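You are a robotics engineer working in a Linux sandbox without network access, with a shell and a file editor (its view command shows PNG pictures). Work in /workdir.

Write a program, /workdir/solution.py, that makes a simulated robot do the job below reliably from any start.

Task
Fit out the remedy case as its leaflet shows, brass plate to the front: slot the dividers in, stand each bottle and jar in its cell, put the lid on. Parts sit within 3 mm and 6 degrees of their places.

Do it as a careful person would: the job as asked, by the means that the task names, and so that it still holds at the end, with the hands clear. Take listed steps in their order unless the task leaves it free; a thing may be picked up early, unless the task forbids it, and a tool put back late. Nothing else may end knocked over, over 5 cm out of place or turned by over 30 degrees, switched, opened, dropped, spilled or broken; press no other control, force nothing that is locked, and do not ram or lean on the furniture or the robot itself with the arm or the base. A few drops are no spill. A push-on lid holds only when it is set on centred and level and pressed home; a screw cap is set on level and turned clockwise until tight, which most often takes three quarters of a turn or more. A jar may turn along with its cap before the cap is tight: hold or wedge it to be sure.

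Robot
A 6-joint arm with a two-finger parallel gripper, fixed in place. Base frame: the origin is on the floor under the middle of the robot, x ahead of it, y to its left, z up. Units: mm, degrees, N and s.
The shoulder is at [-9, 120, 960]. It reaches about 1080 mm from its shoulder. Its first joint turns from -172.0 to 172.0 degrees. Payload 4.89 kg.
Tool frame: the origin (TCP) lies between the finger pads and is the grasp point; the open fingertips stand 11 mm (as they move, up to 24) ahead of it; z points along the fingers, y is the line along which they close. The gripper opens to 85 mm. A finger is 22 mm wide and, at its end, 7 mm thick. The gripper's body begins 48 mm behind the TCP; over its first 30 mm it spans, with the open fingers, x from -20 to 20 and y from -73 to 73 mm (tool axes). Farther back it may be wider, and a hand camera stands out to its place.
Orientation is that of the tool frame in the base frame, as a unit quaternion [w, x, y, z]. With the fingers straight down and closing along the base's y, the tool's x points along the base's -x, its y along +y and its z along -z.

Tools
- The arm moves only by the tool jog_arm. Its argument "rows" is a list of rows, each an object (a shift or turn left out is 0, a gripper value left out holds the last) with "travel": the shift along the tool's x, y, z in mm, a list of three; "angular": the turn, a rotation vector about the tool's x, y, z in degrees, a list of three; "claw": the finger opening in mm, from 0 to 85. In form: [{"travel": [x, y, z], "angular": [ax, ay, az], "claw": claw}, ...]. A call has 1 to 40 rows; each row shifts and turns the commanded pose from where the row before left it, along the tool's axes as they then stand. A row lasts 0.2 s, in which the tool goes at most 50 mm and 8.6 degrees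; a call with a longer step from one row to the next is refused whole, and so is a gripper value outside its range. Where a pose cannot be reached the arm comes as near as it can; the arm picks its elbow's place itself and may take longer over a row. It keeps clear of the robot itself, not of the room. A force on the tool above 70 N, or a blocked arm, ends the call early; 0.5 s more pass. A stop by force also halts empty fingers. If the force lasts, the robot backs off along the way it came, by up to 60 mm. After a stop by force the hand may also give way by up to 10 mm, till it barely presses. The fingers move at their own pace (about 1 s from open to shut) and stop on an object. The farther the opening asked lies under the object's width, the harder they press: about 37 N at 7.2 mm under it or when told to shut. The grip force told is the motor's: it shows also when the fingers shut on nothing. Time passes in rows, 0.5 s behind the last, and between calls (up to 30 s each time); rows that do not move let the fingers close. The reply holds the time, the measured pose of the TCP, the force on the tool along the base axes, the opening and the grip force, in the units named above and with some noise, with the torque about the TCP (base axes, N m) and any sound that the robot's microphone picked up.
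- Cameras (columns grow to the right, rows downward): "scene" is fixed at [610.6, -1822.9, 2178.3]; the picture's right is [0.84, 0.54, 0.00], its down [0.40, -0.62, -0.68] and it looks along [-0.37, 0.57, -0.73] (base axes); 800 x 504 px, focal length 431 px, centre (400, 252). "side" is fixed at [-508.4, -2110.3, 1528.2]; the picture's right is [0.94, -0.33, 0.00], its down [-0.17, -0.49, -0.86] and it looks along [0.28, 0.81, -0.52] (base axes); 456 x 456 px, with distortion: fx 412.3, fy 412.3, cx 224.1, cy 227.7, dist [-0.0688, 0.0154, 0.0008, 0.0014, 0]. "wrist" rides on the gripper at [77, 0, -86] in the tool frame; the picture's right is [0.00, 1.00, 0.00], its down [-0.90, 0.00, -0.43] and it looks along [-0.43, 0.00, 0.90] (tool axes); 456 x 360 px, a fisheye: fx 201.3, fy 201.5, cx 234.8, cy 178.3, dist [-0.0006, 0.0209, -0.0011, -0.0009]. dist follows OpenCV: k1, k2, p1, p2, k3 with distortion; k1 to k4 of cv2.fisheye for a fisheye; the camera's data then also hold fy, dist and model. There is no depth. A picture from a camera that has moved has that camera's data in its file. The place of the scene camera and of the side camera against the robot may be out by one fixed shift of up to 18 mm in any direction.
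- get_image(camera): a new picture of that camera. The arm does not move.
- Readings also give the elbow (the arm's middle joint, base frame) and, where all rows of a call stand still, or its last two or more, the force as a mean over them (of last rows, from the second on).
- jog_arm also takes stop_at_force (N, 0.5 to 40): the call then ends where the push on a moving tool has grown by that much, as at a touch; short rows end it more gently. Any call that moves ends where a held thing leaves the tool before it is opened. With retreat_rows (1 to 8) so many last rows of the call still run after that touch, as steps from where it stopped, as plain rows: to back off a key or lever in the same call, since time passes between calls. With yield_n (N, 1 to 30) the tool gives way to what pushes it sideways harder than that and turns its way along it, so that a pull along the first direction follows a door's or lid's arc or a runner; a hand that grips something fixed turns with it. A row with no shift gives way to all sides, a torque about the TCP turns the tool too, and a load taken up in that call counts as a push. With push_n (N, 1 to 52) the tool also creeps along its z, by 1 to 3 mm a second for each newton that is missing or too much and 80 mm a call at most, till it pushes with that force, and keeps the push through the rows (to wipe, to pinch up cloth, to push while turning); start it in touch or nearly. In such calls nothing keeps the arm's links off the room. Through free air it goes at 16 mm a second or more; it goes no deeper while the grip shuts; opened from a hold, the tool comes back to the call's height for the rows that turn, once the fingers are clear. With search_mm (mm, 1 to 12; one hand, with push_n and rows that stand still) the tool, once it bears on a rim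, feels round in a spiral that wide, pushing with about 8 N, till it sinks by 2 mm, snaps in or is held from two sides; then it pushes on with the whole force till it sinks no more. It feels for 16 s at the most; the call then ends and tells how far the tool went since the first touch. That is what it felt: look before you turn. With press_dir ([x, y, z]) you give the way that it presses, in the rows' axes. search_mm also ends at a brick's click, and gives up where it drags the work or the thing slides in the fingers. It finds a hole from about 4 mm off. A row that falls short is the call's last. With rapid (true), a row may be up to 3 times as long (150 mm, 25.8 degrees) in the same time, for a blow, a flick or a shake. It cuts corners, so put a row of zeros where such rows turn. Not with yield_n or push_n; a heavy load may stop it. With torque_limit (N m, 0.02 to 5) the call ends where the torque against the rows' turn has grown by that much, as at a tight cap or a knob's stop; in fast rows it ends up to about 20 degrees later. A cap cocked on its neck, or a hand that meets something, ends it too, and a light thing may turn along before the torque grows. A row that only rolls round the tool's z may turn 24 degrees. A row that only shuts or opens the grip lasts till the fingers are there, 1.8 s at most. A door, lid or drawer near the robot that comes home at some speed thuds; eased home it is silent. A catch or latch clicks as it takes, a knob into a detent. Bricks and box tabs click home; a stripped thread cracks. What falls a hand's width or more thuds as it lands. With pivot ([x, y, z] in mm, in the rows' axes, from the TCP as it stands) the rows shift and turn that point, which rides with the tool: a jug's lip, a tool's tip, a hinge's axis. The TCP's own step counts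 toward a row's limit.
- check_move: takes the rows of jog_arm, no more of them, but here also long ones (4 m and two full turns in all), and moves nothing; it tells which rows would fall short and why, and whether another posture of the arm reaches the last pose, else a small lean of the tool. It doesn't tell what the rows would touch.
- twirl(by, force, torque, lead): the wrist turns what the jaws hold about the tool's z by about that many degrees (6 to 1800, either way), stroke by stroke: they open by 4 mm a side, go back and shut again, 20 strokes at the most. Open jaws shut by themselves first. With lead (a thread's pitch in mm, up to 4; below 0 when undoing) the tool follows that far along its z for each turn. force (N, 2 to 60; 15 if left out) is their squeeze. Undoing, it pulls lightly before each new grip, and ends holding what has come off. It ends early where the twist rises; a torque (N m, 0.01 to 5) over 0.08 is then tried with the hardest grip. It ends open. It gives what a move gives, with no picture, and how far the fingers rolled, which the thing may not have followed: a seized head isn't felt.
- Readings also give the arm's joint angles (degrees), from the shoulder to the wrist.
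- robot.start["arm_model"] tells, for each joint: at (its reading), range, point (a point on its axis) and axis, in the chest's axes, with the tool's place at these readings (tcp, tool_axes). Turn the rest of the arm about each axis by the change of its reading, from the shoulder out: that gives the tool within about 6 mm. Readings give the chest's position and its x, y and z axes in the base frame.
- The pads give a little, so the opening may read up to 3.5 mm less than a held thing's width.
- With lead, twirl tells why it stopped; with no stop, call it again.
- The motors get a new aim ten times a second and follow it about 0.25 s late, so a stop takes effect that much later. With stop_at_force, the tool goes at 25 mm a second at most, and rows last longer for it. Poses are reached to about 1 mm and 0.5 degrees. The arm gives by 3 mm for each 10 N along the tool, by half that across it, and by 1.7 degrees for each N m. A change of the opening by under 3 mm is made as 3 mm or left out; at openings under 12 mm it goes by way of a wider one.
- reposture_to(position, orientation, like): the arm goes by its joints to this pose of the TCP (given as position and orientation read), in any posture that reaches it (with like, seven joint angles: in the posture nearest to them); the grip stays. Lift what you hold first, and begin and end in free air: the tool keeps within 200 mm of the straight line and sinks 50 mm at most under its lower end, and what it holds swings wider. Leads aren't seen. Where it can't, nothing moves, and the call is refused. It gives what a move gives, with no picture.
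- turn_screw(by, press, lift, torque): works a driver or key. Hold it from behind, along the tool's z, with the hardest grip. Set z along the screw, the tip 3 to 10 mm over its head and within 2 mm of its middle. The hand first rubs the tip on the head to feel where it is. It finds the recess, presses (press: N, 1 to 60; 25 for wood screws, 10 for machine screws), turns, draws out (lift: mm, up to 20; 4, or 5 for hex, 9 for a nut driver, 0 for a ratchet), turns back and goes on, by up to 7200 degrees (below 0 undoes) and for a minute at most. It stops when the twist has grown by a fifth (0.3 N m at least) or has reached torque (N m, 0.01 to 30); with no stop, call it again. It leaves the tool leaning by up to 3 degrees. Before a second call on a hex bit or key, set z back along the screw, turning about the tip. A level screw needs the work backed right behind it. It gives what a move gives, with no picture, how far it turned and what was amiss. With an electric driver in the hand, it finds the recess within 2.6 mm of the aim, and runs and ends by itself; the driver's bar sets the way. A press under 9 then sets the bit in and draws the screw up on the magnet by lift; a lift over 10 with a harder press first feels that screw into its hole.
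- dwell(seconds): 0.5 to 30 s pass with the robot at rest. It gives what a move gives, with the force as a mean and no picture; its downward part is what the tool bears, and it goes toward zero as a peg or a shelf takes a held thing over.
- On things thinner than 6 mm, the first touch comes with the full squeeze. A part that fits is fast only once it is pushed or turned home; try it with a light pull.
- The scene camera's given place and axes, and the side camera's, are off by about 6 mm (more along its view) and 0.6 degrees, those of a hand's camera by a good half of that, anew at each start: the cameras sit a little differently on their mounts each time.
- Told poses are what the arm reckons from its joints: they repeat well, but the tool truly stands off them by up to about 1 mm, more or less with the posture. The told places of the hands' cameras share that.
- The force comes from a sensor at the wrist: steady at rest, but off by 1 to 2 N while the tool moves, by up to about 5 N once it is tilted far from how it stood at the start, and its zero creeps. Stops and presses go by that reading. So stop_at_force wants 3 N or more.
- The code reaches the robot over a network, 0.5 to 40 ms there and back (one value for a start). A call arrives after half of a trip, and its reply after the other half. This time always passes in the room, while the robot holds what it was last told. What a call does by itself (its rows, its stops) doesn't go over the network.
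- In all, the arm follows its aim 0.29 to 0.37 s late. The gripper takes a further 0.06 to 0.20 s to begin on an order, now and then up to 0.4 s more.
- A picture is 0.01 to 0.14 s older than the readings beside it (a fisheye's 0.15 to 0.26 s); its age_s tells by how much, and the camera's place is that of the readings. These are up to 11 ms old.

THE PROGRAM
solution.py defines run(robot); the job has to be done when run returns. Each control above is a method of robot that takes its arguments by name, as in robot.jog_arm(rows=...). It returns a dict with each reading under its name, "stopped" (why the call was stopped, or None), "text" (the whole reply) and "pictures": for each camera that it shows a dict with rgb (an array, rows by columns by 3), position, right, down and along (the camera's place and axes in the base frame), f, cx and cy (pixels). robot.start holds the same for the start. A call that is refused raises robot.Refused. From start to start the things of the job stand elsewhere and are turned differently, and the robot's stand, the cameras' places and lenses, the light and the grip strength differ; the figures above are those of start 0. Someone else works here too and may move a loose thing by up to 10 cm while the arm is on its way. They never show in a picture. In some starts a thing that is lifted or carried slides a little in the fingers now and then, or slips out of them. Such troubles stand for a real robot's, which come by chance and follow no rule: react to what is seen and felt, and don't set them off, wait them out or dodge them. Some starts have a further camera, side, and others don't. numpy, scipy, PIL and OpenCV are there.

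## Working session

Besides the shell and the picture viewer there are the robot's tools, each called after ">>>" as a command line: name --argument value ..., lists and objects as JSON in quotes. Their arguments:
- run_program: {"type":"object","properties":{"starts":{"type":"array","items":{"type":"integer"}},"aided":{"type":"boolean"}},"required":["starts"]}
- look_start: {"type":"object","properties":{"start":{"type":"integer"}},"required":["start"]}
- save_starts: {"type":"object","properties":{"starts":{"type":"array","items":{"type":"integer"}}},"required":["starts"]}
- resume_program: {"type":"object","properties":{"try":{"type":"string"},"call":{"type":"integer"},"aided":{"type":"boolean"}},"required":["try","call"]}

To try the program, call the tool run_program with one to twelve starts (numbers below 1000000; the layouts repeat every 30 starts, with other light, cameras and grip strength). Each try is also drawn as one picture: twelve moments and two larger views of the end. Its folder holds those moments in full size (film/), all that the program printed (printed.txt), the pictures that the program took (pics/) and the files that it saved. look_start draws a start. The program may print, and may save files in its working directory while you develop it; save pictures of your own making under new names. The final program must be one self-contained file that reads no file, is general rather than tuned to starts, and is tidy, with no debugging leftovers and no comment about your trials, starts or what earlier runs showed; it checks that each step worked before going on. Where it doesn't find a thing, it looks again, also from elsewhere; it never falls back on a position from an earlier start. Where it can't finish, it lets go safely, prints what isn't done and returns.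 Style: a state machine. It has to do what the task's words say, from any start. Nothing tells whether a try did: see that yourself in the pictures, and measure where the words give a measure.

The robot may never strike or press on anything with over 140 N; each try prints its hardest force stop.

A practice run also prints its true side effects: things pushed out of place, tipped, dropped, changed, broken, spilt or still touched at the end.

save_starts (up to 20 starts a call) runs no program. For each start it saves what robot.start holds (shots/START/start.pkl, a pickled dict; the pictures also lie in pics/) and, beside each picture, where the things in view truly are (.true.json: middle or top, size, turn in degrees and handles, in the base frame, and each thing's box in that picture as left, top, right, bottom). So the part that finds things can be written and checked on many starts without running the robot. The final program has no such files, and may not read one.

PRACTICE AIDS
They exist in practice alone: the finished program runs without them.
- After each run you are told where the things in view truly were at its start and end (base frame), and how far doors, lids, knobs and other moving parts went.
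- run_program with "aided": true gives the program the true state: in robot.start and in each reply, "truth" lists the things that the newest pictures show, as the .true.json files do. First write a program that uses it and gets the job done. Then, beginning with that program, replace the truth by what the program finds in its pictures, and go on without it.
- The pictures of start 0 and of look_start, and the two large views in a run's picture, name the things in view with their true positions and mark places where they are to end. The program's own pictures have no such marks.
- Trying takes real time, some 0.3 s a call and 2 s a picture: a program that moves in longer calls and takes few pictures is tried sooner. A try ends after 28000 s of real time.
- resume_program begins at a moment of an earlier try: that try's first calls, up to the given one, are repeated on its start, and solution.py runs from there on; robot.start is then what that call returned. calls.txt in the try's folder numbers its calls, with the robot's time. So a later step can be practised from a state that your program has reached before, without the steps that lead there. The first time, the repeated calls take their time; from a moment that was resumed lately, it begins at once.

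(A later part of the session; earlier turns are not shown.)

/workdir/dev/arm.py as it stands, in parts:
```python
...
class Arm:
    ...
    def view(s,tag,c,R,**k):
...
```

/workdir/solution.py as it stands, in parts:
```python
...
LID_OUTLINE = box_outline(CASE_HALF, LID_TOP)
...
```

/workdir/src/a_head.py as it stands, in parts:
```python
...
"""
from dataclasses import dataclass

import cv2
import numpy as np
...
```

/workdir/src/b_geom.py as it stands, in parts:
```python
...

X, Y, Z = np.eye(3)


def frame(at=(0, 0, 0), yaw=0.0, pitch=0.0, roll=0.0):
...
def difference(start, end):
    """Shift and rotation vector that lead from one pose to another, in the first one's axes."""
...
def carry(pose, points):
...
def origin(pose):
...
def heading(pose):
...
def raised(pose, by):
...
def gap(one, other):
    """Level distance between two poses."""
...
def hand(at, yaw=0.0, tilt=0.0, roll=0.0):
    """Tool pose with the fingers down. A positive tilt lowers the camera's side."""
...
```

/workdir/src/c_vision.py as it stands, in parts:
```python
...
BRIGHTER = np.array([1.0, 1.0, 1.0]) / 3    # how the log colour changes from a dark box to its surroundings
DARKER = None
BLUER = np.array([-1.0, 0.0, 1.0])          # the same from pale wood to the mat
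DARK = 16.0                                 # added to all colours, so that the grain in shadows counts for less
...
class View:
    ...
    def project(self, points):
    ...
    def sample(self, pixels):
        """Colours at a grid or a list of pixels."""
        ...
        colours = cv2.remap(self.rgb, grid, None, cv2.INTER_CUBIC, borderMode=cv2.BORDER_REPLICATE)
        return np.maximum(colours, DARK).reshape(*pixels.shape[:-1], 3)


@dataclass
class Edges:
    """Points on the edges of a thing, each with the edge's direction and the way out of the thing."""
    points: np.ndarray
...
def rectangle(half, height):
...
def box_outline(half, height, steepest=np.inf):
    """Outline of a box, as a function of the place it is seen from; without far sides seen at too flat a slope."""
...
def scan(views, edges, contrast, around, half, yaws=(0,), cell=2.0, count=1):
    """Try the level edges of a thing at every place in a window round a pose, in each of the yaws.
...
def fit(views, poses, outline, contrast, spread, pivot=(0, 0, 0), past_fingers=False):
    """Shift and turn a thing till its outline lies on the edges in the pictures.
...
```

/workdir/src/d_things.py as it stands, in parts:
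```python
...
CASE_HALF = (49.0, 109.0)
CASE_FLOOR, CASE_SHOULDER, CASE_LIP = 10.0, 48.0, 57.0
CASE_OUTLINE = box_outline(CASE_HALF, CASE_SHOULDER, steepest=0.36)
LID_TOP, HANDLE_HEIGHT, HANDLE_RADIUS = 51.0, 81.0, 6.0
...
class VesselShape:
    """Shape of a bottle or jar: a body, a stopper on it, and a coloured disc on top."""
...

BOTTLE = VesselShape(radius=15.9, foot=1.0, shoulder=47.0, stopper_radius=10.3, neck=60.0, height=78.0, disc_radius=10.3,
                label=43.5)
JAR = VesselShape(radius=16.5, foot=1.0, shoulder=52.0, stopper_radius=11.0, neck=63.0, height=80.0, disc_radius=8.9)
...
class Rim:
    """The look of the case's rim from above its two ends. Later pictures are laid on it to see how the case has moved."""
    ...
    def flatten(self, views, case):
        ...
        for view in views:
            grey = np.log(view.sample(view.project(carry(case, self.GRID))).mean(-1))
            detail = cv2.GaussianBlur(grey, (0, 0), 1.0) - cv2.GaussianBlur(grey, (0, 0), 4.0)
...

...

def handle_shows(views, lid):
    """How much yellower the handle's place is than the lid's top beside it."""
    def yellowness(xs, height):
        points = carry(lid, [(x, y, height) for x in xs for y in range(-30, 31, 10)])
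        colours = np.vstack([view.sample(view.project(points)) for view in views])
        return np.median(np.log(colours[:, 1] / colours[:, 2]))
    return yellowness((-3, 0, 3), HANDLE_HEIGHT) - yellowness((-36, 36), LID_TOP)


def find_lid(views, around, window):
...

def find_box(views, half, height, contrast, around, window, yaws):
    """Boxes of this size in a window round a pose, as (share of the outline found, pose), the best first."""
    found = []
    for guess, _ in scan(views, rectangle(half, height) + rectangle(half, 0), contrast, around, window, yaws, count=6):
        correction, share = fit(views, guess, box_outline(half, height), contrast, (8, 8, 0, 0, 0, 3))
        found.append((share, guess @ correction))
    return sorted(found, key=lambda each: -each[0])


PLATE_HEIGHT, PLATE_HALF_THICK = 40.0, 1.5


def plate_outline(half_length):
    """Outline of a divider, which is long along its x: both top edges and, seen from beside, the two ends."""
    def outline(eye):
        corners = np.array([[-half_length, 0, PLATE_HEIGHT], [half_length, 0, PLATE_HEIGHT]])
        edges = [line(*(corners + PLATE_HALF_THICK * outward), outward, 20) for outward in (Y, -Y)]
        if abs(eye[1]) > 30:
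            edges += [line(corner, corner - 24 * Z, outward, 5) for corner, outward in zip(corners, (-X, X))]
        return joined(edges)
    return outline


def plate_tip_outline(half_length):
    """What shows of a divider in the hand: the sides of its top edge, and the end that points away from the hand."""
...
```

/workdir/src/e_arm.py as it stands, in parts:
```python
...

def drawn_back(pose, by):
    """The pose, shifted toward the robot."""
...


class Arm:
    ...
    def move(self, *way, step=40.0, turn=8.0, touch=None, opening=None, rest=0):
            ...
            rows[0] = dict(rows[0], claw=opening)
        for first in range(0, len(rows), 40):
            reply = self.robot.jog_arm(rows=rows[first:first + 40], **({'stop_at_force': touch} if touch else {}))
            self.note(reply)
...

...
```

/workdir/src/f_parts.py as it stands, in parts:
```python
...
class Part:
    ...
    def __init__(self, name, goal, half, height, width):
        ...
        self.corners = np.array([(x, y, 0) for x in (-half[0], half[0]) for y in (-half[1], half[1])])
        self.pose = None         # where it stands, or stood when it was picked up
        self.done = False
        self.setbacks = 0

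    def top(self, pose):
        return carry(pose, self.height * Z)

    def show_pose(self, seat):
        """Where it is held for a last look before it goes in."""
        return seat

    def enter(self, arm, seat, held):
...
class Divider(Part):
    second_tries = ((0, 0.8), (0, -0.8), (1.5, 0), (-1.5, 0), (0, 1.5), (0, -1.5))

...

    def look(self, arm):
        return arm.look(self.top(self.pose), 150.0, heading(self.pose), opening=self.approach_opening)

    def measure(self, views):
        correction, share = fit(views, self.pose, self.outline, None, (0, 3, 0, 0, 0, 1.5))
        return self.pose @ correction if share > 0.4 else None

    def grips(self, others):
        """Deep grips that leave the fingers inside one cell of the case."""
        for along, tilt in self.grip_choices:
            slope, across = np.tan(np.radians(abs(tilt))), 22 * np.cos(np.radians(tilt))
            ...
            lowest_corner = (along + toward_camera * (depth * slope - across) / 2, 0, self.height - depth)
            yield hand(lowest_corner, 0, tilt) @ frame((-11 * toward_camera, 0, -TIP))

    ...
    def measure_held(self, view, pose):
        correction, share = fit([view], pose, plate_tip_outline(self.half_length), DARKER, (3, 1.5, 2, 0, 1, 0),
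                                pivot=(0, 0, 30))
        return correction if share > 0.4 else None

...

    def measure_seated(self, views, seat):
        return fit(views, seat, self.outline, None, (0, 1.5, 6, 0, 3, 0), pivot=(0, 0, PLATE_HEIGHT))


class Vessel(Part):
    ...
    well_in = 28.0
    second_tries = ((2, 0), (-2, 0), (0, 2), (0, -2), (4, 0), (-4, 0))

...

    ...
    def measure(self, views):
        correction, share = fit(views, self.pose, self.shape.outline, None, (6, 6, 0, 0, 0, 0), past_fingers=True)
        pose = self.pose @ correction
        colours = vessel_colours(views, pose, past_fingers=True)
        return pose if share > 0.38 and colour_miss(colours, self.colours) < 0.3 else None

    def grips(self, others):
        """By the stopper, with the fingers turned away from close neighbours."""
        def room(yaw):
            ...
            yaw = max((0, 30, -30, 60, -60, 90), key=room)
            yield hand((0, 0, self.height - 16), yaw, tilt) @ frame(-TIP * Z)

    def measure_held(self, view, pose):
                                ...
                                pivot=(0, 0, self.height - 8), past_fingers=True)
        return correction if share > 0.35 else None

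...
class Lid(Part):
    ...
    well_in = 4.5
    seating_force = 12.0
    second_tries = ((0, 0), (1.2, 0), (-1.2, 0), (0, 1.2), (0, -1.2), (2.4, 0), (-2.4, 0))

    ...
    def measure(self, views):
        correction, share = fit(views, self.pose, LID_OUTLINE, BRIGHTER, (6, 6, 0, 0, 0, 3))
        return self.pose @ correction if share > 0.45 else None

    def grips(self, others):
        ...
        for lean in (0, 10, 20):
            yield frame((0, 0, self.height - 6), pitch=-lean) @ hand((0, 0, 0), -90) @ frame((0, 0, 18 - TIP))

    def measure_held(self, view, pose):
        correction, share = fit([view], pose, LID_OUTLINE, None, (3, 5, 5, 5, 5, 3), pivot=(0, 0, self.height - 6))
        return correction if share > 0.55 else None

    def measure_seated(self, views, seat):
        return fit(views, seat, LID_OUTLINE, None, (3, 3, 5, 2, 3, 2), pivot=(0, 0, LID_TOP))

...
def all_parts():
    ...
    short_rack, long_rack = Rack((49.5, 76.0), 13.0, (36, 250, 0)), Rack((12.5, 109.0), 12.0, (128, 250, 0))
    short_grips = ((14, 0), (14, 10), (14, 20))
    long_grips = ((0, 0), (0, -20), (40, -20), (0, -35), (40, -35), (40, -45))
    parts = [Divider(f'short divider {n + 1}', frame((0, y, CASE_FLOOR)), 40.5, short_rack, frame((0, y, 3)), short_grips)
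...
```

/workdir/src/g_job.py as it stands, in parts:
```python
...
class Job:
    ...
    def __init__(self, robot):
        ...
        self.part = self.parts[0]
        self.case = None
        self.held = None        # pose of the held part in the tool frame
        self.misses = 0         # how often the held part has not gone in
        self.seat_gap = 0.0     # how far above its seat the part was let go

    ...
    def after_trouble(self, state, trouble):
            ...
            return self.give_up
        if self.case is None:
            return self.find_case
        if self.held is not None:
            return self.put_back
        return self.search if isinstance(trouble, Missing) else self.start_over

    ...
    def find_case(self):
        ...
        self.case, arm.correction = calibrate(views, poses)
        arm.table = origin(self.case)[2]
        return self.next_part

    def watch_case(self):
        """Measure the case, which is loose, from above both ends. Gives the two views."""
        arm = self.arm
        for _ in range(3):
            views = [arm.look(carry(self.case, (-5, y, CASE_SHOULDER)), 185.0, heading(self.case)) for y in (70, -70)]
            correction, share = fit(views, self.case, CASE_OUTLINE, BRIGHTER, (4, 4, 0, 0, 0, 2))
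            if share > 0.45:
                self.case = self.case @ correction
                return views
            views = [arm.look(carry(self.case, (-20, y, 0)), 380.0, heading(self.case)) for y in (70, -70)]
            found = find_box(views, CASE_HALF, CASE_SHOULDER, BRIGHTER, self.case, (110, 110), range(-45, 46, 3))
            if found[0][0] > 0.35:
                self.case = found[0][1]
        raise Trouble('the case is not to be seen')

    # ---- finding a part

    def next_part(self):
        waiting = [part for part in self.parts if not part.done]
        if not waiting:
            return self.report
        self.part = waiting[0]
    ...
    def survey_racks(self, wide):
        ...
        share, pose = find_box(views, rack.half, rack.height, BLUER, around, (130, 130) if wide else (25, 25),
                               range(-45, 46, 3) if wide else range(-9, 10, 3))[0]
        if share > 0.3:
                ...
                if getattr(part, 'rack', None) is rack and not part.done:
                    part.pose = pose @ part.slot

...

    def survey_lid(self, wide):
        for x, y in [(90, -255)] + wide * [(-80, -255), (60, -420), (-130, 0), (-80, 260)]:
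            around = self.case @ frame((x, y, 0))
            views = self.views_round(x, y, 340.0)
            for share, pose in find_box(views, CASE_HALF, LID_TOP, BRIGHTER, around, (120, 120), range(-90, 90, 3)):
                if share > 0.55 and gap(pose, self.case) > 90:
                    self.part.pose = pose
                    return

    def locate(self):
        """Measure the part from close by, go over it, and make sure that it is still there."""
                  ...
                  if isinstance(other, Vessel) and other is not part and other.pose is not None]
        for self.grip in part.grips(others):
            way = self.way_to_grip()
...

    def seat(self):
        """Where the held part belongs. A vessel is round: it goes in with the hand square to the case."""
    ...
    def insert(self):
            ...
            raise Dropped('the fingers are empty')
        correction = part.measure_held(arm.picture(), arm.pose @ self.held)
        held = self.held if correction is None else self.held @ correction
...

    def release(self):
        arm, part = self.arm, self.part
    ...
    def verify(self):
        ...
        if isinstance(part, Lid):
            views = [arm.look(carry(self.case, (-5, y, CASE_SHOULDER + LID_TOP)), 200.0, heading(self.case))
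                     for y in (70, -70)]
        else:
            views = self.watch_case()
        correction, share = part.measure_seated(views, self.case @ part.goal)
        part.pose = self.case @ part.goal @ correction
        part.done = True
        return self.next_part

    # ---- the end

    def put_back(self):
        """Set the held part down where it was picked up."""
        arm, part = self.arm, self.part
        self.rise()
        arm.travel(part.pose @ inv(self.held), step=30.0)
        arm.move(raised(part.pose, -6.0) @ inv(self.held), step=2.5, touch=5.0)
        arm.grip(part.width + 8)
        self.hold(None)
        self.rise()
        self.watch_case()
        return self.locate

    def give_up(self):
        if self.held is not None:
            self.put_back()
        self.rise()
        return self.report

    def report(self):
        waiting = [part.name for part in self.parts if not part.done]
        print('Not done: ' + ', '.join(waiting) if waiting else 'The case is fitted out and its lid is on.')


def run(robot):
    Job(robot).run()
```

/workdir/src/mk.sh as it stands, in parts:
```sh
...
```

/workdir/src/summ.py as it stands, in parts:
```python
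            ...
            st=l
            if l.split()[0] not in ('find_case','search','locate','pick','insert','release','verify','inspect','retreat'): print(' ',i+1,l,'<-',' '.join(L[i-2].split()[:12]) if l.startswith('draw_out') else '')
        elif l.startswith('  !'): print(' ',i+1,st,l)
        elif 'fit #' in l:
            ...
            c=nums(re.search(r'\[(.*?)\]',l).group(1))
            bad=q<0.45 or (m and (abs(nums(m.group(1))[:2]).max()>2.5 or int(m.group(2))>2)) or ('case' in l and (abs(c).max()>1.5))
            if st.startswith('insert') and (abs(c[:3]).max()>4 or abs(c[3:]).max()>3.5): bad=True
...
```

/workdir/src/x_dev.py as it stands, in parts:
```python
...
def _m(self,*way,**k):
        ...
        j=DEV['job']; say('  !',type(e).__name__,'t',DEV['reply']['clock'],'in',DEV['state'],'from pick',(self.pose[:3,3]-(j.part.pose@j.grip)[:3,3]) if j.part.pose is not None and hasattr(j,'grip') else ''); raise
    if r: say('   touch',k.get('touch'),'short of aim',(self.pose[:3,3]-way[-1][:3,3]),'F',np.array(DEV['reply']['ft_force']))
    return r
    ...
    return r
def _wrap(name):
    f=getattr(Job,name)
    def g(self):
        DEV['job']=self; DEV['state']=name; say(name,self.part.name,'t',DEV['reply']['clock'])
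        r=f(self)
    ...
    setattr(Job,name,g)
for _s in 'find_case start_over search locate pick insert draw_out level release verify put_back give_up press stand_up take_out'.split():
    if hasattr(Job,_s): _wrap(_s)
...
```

```bash
cd /workdir/src; python - <<'E'
def sub(f,a,b):
    s=open(f).read(); assert s.count(a)==1,(f,a,s.count(a)); open(f,'w').write(s.replace(a,b))
sub('c_vision.py',"DARKER = None\n","")
sub('c_vision.py','''        return np.maximum(colours, DARK).reshape(*pixels.shape[:-1], 3)
''','''        return np.maximum(colours, DARK).reshape(*pixels.shape[:-1], 3)

    def colours(self, pose, points):
        """Colours at points that are given in a thing's frame."""
        return self.sample(self.project(carry(pose, points)))
''')
sub('d_things.py',"grey = np.log(view.sample(view.project(carry(case, self.GRID))).mean(-1))","grey = np.log(view.colours(case, self.GRID).mean(-1))")
s=open('d_things.py').read()
a=s.index('def handle_shows'); b=s.index('def find_box')
s=s[:a]+'''def handle_shows(views, lid):
    """Whether the handle's place is yellower than the lid's top beside it."""
    def yellowness(xs, height):
        colours = np.vstack([view.colours(lid, [(x, y, height) for x in xs for y in range(-30, 31, 10)]) for view in views])
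        return np.median(np.log(colours[:, 1] / colours[:, 2]))
    return yellowness((-3, 0, 3), HANDLE_HEIGHT) > yellowness((-36, 36), LID_TOP) + 0.12


'''+s[b:]
a=s.index('def find_box'); b=s.index('PLATE_HEIGHT, PLATE_HALF_THICK =')
s=s[:a]+'''def find_box(views, half, height, contrast, around, window, yaws):
    """The box of this size in a window round a pose: the share of its outline that was found, and its pose."""
    found = []
    for guess, _ in scan(views, rectangle(half, height) + rectangle(half, 0), contrast, around, window, yaws, count=6):
        correction, share = fit(views, guess, box_outline(half, height), contrast, (8, 8, 0, 0, 0, 3))
        found.append((share, guess @ correction))
    return max(found, key=first)


def find_lid(views, around, window):
    """The lid's pose in a window round a pose, or None."""
    edges = rectangle(CASE_HALF, LID_TOP) + rectangle(CASE_HALF, 0) + handle_outline(1000 * Z)
    found = [(0.4, None)]
    for guess, _ in scan(views, edges, None, around, window, range(-90, 90, 3), count=8):
        correction, share = fit(views, guess, lid_outline, None, (8, 8, 0, 0, 0, 3))
        if handle_shows(views, guess @ correction):
            found.append((share, guess @ correction))
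    return max(found, key=first)[1]


'''+s[b:]
s=s.replace('''def plate_tip_outline(''','''def plate_shows(view, plate, half_length):
    """Whether a divider's top edge is there: it is pale, where an empty slot is dark."""
    def brightness(ys):
        points = [(x, y, PLATE_HEIGHT) for x in np.linspace(-0.7, 0.2, 12) * half_length for y in ys]
        return np.median(view.colours(plate, points).sum(1))
    return brightness((0,)) > 0.78 * brightness((-6, 6))


def plate_tip_outline(''')
s=s.replace('''BOTTLE = VesselShape(radius=15.9, foot=1.0, shoulder=47.0, stopper_radius=10.3, neck=60.0, height=78.0, disc_radius=10.3,
                label=43.5)''','''BOTTLE = VesselShape(radius=15.9, foot=1.0, shoulder=47.0, stopper_radius=10.3, neck=60.0, height=78.0, disc_radius=10.3,
                     label=43.5)''')
open('d_things.py','w').write(s)
sub('a_head.py',"from dataclasses import dataclass\n","from dataclasses import dataclass\nfrom operator import itemgetter\n")
sub('b_geom.py',"X, Y, Z = np.eye(3)\n","X, Y, Z = np.eye(3)\nfirst = itemgetter(0)\n")
sub('e_arm.py',"for first in range(0, len(rows), 40):\n            reply = self.robot.jog_arm(rows=rows[first:first + 40]","for done in range(0, len(rows), 40):\n            reply = self.robot.jog_arm(rows=rows[done:done + 40]")

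f='f_parts.py'
sub(f,'''    def top(self, pose):
        return carry(pose, self.height * Z)
''','''    def top(self, pose):
        return carry(pose, self.height * Z)

    def home(self):
        """Where it can be set down again."""
        return self.pose
''')
sub(f,"second_tries = ((0, 0.8), (0, -0.8), (1.5, 0), (-1.5, 0), (0, 1.5), (0, -1.5))","second_tries = ((0, 0), (0, 0.8), (0, -0.8), (-1.2, 0), (1.2, 0), (0, 1.5), (0, -1.5))")
sub(f,'''    def look(self, arm):
        return arm.look(self.top(self.pose), 150.0''','''    def home(self):
        return self.rack.pose @ self.slot

    def look(self, arm):
        return arm.look(self.top(self.pose), 150.0''')
sub(f,"        return self.pose @ correction if share > 0.4 else None\n\n    def grips(self, others):\n        \"\"\"Deep grips that leave the fingers inside one cell of the case.\"\"\"\n        for along, tilt in self.grip_choices:",
"        pose = self.pose @ correction\n        return pose if share > 0.4 and plate_shows(views[-1], pose, self.half_length) else None\n\n    def grips(self, others):\n        \"\"\"Deep grips that leave the fingers inside one cell of the case. The slot lets the divider lean a little.\"\"\"\n        for along, tilt, lean in self.grip_choices:")
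sub(f,"            yield hand(lowest_corner, 0, tilt) @ frame((-11 * toward_camera, 0, -TIP))","            stance = self.pose @ frame(4 * Z, roll=lean) @ frame(-4 * Z)\n            yield stance, hand(lowest_corner, 0, tilt) @ frame((-11 * toward_camera, 0, -TIP))")
sub(f,"plate_tip_outline(self.half_length), DARKER, (3, 1.5, 2, 0, 1, 0),\n                                pivot=(0, 0, 30))\n        return correction if share > 0.4 else None","plate_tip_outline(self.half_length), None, (4, 1.5, 0, 0, 0, 0))\n        return frame(origin(correction) * X) if share > 0.4 else np.eye(4)")
sub(f,"            yield hand((0, 0, self.height - 16), yaw, tilt) @ frame(-TIP * Z)","            yield self.pose, hand((0, 0, self.height - 16), yaw, tilt) @ frame(-TIP * Z)")
sub(f,"        return correction if share > 0.35 else None","        return correction if share > 0.35 and gap(correction, np.eye(4)) > 2.0 else np.eye(4)")
sub(f,"""        correction, share = fit(views, self.pose, LID_OUTLINE, BRIGHTER, (6, 6, 0, 0, 0, 3))
        return self.pose @ correction if share > 0.45 else None""","""        correction, share = fit(views, self.pose, lid_outline, None, (6, 6, 0, 0, 0, 3))
        pose = self.pose @ correction
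        return pose if share > 0.45 and handle_shows(views, pose) else None""")
sub(f,"            yield frame((0, 0, self.height - 6), pitch=-lean) @ hand((0, 0, 0), -90) @ frame((0, 0, 18 - TIP))","            yield self.pose, frame(HANDLE_HEIGHT * Z, pitch=-lean) @ hand((0, 0, 0), -90) @ frame((0, 0, 18 - TIP))")
sub(f,"""        correction, share = fit([view], pose, LID_OUTLINE, None, (3, 5, 5, 5, 5, 3), pivot=(0, 0, self.height - 6))
        return correction if share > 0.55 else None""","""        correction, share = fit([view], pose, box_outline(CASE_HALF, LID_TOP), None, (3, 5, 5, 5, 5, 3),
                                pivot=HANDLE_HEIGHT * Z)
        return correction if share > 0.55 else np.eye(4)""")
sub(f,"return fit(views, seat, LID_OUTLINE, None, (3, 3, 5, 2, 3, 2), pivot=(0, 0, LID_TOP))","return fit(views, seat, lid_outline, None, (3, 3, 5, 2, 3, 2), pivot=LID_TOP * Z)")
sub(f,"    seating_force = 12.0\n    second_tries = ((0, 0), (1.2, 0), (-1.2, 0), (0, 1.2), (0, -1.2), (2.4, 0), (-2.4, 0))","    seating_force = 10.0\n    second_tries = ((0, 0), (-1.2, 0), (1.2, 0), (0, 1.2), (0, -1.2))")
sub(f,"second_tries = ((2, 0), (-2, 0), (0, 2), (0, -2), (4, 0), (-4, 0))","second_tries = ((0, 0), (2, 0), (-2, 0))")
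sub(f,"short_grips = ((14, 0), (14, 10), (14, 20))\n    long_grips = ((0, 0), (0, -20), (40, -20), (0, -35), (40, -35), (40, -45))","short_grips = ((14, 0, 0), (14, 10, 0), (14, 20, 0))\n    long_grips = ((0, 0, 0), (0, -20, 0), (40, -20, 0), (0, -35, 0), (40, -35, 0), (40, -45, 0), (40, -35, 6), (40, -45, 6))")

f='g_job.py'
sub(f,"        self.case = None\n","        self.case = None\n        self.rim = None\n        self.grip = None        # pose of the tool in the part's frame\n")
sub(f,"        if self.case is None:\n","        if self.rim is None:\n")
s=open(f).read()
a=s.index("        arm.table = origin(self.case)[2]\n"); b=s.index("    # ---- finding a part")
s=s[:a]+'''        arm.table = origin(self.case)[2]
        self.rim = Rim(self.views_of_case(CASE_SHOULDER, 185.0), self.case)
        return self.next_part

    def views_of_case(self, height, distance):
        return [self.arm.look(carry(self.case, (-5, y, height)), distance, heading(self.case)) for y in (70, -70)]

    def watch_case(self):
        """Measure the case, which is loose, from above both ends. Gives the two views."""
        for _ in range(4):
            views = self.views_of_case(CASE_SHOULDER, 185.0)
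            correction, share = fit(views, self.case, CASE_OUTLINE, BRIGHTER, (6, 6, 0, 0, 0, 3))
            match, pose = max((self.rim.find(views, guess) for guess in (self.case, self.case @ correction)), key=first)
            if match < 0.55 and share < 0.45:
                share, pose = find_box(self.views_of_case(0.0, 380.0), CASE_HALF, CASE_SHOULDER, BRIGHTER, self.case,
                                       (110, 110), range(-45, 46, 3))
                self.case = pose if share > 0.3 else self.case
                continue
            before, self.case = self.case, pose if match >= 0.55 else self.case @ correction
            if gap(before, self.case) < 4.0:
                return views
        raise Trouble('the case is not to be seen')

'''+s[b:]
s=s.replace("range(-45, 46, 3) if wide else range(-9, 10, 3))[0]","range(-45, 46, 3) if wide else range(-9, 10, 3))")
s=s.replace("part.pose = pose @ part.slot","part.pose = part.home()")
a=s.index("    def survey_lid"); b=s.index("    def locate")
s=s[:a]+'''    def survey_lid(self, wide):
        for x, y in [(90, -255)] + wide * [(-80, -255), (60, -420), (-130, 0), (-80, 260)]:
            self.part.pose = find_lid(self.views_round(x, y, 340.0), self.case @ frame((x, y, 0)), (120, 120))
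            if self.part.pose is not None:
                break

'''+s[b:]
a=s.index("        for self.grip in part.grips(others):"); b=s.index("    def seat(self):")
s=s[:a]+'''        for choice, (stance, grip) in enumerate(part.grips(others)):
            way = self.way_to(stance @ grip)
            if way:
                break
        else:
            raise Trouble('it is out of reach')
        arm.move(*way, opening=part.approach_opening)
        if arm.move(self.over(stance @ grip), step=5.0, touch=6.0, rest=1):
            raise Missing('something is in the way over it')
        views.append(arm.picture())
        self.measure(views[1:])
        self.measure(views)
        part.pose, self.grip = list(part.grips(others))[choice]
        return self.pick

    def measure(self, views):
        pose = self.part.measure(views)
        if pose is None:
            raise Missing('it is not where it was')
        self.part.pose = pose

    def over(self, tool):
        """A gripping pose, raised till the fingertips are over the part."""
        return raised(tool, self.part.top(self.part.pose)[2] + 10 - carry(tool, HAND_CORNERS)[:, 2].min())

    def lift(self, tool):
        """The way up from a gripping pose. Once it is out of its slot, a divider also comes toward the robot."""
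        top = raised(tool, self.arm.table + HEADROOM - origin(self.part.pose)[2])
        return raised(tool, 30.0), drawn_back(top, 15.0 * isinstance(self.part, Divider))

    def way_to(self, tool):
        """A way to the place over a gripping pose, if that and the lift from it are in reach with a little to spare."""
        farther = drawn_back(tool, -3.0)
        return self.arm.route(self.over(tool), farther, *self.lift(farther))

    # ---- moving a part

    def hold(self, held):
        self.held = held
        self.arm.load = np.zeros((0, 3)) if held is None else carry(held, self.part.corners)

    def rise(self):
        self.arm.move(self.arm.clear(self.arm.aim), step=15.0)

    def shut_fingers(self):
        arm, part = self.arm, self.part
        arm.grip(part.shut)
        width = arm.opening
        if abs(width - part.width) > 2.0:
            self.hold(None)
            arm.grip(max(part.approach_opening, min(width + 8, 85.0)))
            raise Missing(f'the fingers shut to {width:.0f} mm')

    def pick(self):
        arm, part = self.arm, self.part
        tool = part.pose @ self.grip
        arm.move(self.over(tool))
        if arm.move(tool, step=5.0, touch=6.0):
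            raise Trouble('the fingers met something on the way down')
        arm.settle(tool)
        self.shut_fingers()
        self.hold(inv(self.grip))
        self.misses = 0
        out, top = self.lift(tool)
        arm.move(out, step=7.5)
        arm.move(top, step=15.0)
        return self.insert

'''+s[b:]
a=s.index("        correction = part.measure_held(arm.picture()"); b=s.index("    def release(self):")
s=s[:a]+'''        held = self.held @ part.measure_held(arm.picture(), arm.pose @ self.held)
        shift = ((0, 0), *part.second_tries)[self.misses]
        seat = self.seat() @ frame((*shift, 0))
        arm.travel(seat @ inv(held), step=20.0)
        seat = part.enter(arm, seat, held)
        if seat is not None and arm.move(raised(seat, -12.0) @ inv(held), step=2.5, touch=part.seating_force):
            self.seat_gap = origin(arm.pose @ held)[2] - origin(seat)[2]
            if self.seat_gap < part.well_in:
                return self.release
        return self.draw_out

    def draw_out(self):
        """The part did not go in: lift it, make sure of the case and of the grip, and try again."""
        arm, part = self.arm, self.part
        print(f'{part.name}: it did not go in')
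        arm.move(raised(arm.aim, 20.0), step=4.0)
        self.rise()
        self.misses += 1
        if self.misses > len(part.second_tries):
            raise Trouble('it does not go in')
        if not isinstance(part, Lid):
            self.watch_case()
        return self.regrip if isinstance(part, Divider) and self.misses % 2 else self.insert

    def regrip(self):
        """Stand a divider on top of its rack between loose fingers, where it settles level, and take hold anew."""
        arm, part = self.arm, self.part
        stand = part.home() @ frame((0, 7, part.rack.height - 3))
        tool = drawn_back(stand @ self.grip, 0.0)
        arm.travel(tool, step=30.0)
        arm.move(raised(tool, 30.0), step=10.0)
        if not arm.move(raised(tool, -8.0), step=2.5, touch=4.0):
            raise Trouble('the rack is not where it was')
        arm.grip(part.width + 6)
        arm.move(tool, step=2.5, touch=6.0)
        self.shut_fingers()
        self.rise()
        return self.insert

'''+s[b:]
a=s.index("            views = [arm.look(carry(self.case, (-5, y, CASE_SHOULDER + LID_TOP))"); b=s.index("        else:\n            views = self.watch_case()")
s=s[:a]+"            views = self.views_of_case(CASE_SHOULDER + LID_TOP, 200.0)\n"+s[b:]
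s=s.replace("""        arm.travel(part.pose @ inv(self.held), step=30.0)
        arm.move(raised(part.pose, -6.0) @ inv(self.held), step=2.5, touch=5.0)""","""        arm.travel(part.pose @ inv(self.held), step=30.0)
        arm.move(raised(part.pose, -12.0) @ inv(self.held), step=2.5, touch=5.0)""")
open(f,'w').write(s)
E
grep -n "LID_OUTLINE\|DARKER" *.py | grep -v "^t_"
```

```text
(no output)
```

```bash
cd /workdir/src; python - <<'E'
def sub(f,a,b):
    s=open(f).read(); assert s.count(a)==1,(f,a,s.count(a)); open(f,'w').write(s.replace(a,b))
f='f_parts.py'
sub(f,'''    def home(self):
        """Where it can be set down again."""
        return self.pose

''','')
sub(f,'''    def home(self):
        return self.rack.pose @ self.slot

''','')
sub(f,"        self.pose = None         # where it stands, or stood when it was picked up\n","        self.pose = None         # where it stands\n        self.home = None         # where it last stood beside the case\n")
sub(f,'''    def measure_seated(self, views, seat):
        return fit(views, seat, self.outline, None, (0, 1.5, 6, 0, 3, 0), pivot=(0, 0, PLATE_HEIGHT))
''','''    def seen_seated(self, views, seat):
        correction, share = fit(views, seat, self.outline, None, (0, 1.5, 2, 0, 1, 0), pivot=PLATE_HEIGHT * Z)
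        return share > 0.4 and abs(origin(correction)[1]) < 2.0

    def press_points(self):
        return [(x, 0, self.height) for x in (20 - self.half_length, self.half_length - 20)]
''')
sub(f,'''    def measure_seated(self, views, seat):
        return fit(views, seat, self.shape.top_outline, None, (4, 4, 6, 0, 0, 0))
''','''    def seen_seated(self, views, seat):
        correction, share = fit(views, seat, self.shape.top_outline, None, (4, 4, 6, 0, 0, 0))
        return share > 0.35 and norm(origin(correction)) < 4.5

    def press_points(self):
        return [(0, 0, self.height)]
''')
sub(f,'''    def measure_seated(self, views, seat):
        return fit(views, seat, lid_outline, None, (3, 3, 5, 2, 3, 2), pivot=LID_TOP * Z)
''','''    def seen_seated(self, views, seat):
        correction, share = fit(views, seat, lid_outline, None, (3, 3, 5, 2, 3, 2), pivot=LID_TOP * Z)
        return share > 0.45 and norm(carry(correction, self.corners) - self.corners, axis=1).max() < 4.0

    def press_points(self):
        return [(x, y, LID_TOP) for x, y in ((-25, 85), (25, 85), (25, -85), (-25, -85))]
''')
f='g_job.py'
sub(f,"part.pose = part.home()","part.pose = pose @ part.slot")
sub(f,"        part.pose, self.grip = list(part.grips(others))[choice]\n","        part.pose, self.grip = list(part.grips(others))[choice]\n        part.home = part.pose\n")
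sub(f,"""        stand = part.home() @ frame((0, 7, part.rack.height - 3))
        tool = drawn_back(stand @ self.grip, 0.0)
""","""        tool = part.home @ frame((0, -7, part.rack.height - 3)) @ self.grip
""")
s=open(f).read()
a=s.index("        correction, share = part.measure_seated"); b=s.index("    # ---- the end")
s=s[:a]+'''        part.pose = self.case @ part.goal
        part.done = abs(self.seat_gap) < 3.0 and part.seen_seated(views, part.pose)
        return self.next_part if part.done else self.press

    def press(self):
        """Where it is in doubt whether the part is home, press on it lightly and feel how high it stands."""
        arm, part = self.arm, self.part
        heights = []
        for point in part.press_points():
            tool = part.pose @ hand(point, -90 * isinstance(part, Lid)) @ frame(-TIP * Z)
            arm.travel(tool, opening=0.0)
            if not arm.move(raised(tool, -8.0), step=2.5, touch=7.0):
                raise Missing('it is not in its place')
            heights.append(origin(arm.pose)[2] - origin(tool)[2])
            self.rise()
        part.done = max(heights) < 2.5
        if part.done:
            return self.next_part
        part.pose = raised(part.pose, np.mean(heights))
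        raise Stuck('it stands too high')

    def take_out(self):
        """Take a part that has stuck out of the case again."""
        self.arm.travel(self.part.pose @ self.grip, opening=self.part.approach_opening)
        return self.pick

'''+s[b:]
s=s.replace("""        arm.travel(part.pose @ inv(self.held), step=30.0)
        arm.move(raised(part.pose, -12.0) @ inv(self.held), step=2.5, touch=5.0)""","""        part.pose = part.home
        arm.travel(part.pose @ inv(self.held), step=30.0)
        arm.move(raised(part.pose, -12.0) @ inv(self.held), step=2.5, touch=5.0)""")
s=s.replace("        return self.search if isinstance(trouble, Missing) else self.start_over","        return {Missing: self.search, Stuck: self.take_out}.get(type(trouble), self.start_over)")
open(f,'w').write(s)
sub('e_arm.py','''def drawn_back(''','''class Stuck(Trouble):
    """A part that was let go in the case is not home."""


def drawn_back(''')

f='x_dev.py'
sub(f,"    if r: say(","    if k.get('touch') and not r and DEV['state'] in('insert','regrip','press') and (norm(DEV['reply']['ft_force'])>4 or norm(self.pose[:3,3]-way[-1][:3,3])>2): say('   NOTOUCH',k.get('touch'),self.pose[:3,3]-way[-1][:3,3],np.array(DEV['reply']['ft_force']))\n    if r: say(")
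sub(f,"def _wrap(name):","""_rf=Rim.find
def _rim(self,views,guess):
    q,p=_rf(self,views,guess); say('   rim %.2f'%q,difference(DEV['job'].case,p)[[0,1,5]]); return q,p
Rim.find=_rim
SNAP=[]
def _plain(o): return {k:v for k,v in vars(o).items() if v is None or isinstance(v,(int,float,np.ndarray,bool,np.bool_,np.floating))}
def snap(j,name):
    SNAP.append(dict(state=name,clock=DEV['reply']['clock'],job=_plain(j),arm=_plain(j.arm),n=j.parts.index(j.part),parts=[_plain(p) for p in j.parts],racks=[j.parts[0].rack.pose,j.parts[4].rack.pose],rim=None if j.rim is None else j.rim.pattern))
def restore(j,s):
    vars(j).update(s['job']); a=dict(s['arm']); a.pop('pose'); a.pop('opening'); vars(j.arm).update(a); j.part=j.parts[s['n']]
    if norm(difference(j.arm.aim,j.arm.pose))>2: j.arm.aim=j.arm.pose
    for p,d in zip(j.parts,s['parts']): vars(p).update({k:v for k,v in d.items() if k in('pose','home','done','setbacks')})
    j.parts[0].rack.pose,j.parts[4].rack.pose=s['racks']
    j.rim=Rim.__new__(Rim); j.rim.flatten=lambda *a: s['rim']; Rim.__init__(j.rim,None,None); del j.rim.flatten
RESUME=None
def _wrap(name):""")
sub(f,"say(name,self.part.name,'t',DEV['reply']['clock'])","say(name,self.part.name,'t',DEV['reply']['clock']); snap(self,name)")
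sub(f,"'find_case start_over search locate pick insert draw_out level release verify put_back give_up press stand_up take_out'.split()","[n for n in 'find_case start_over search locate pick insert draw_out regrip release verify put_back give_up press take_out retreat look_for_fallen gather lay_down stand_up stand_on_end turn_over slot_in'.split()]")
s=open(f).read(); a=s.index("def run(robot):")
s=s[:a]+'''def run(robot):
    try:
        j=Job(robot); DEV['job']=j
        if RESUME: RESUME(j)
        j.run()
    finally:
        pickle.dump(LOG,open('log.pkl','wb')); pickle.dump(SNAP,open('snap.pkl','wb')); open('dev.txt','w').write('\\n'.join(DEV['lines'])+'\\n')
'''
open(f,'w').write(s)
sub('summ.py',"        elif l.startswith('  !')","        elif 'NOTOUCH' in l: print(' ',i+1,st,l)\n        elif l.startswith('   rim') and L[i-1].startswith('   rim') and max(float(l.split()[1]),float(L[i-1].split()[1]))<0.65: print(' ',i+1,st,L[i-1],l)\n        elif l.startswith('  !')")
sub('summ.py',"bad=q<0.45 or (m and (abs(nums(m.group(1))[:2]).max()>2.5 or int(m.group(2))>2)) or ('case' in l and (abs(c).max()>1.5))","bad=q<0.38 or (m and (30>abs(nums(m.group(1))[:2]).max()>2.7 or int(m.group(2))>2)) or ('case' in l and (abs(c).max()>3))")
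sub('summ.py',"(abs(nums(re.search(r'\\[(.*?)\\]',p).group(1))).max()>2.6 or","(30>abs(nums(re.search(r'\\[(.*?)\\]',p).group(1))).max()>2.6 or")
sub('summ.py',"' '.join(L[i-2].split()[:12])","' '.join(L[i-2].split()[:9])")
E
./mk.sh x_dev.py; python -c "
import sys; sys.path.insert(0,'/workdir'); import solution"; pip list 2>/dev/null | grep -i "flake\|lint"
```

```text
(no output)
```

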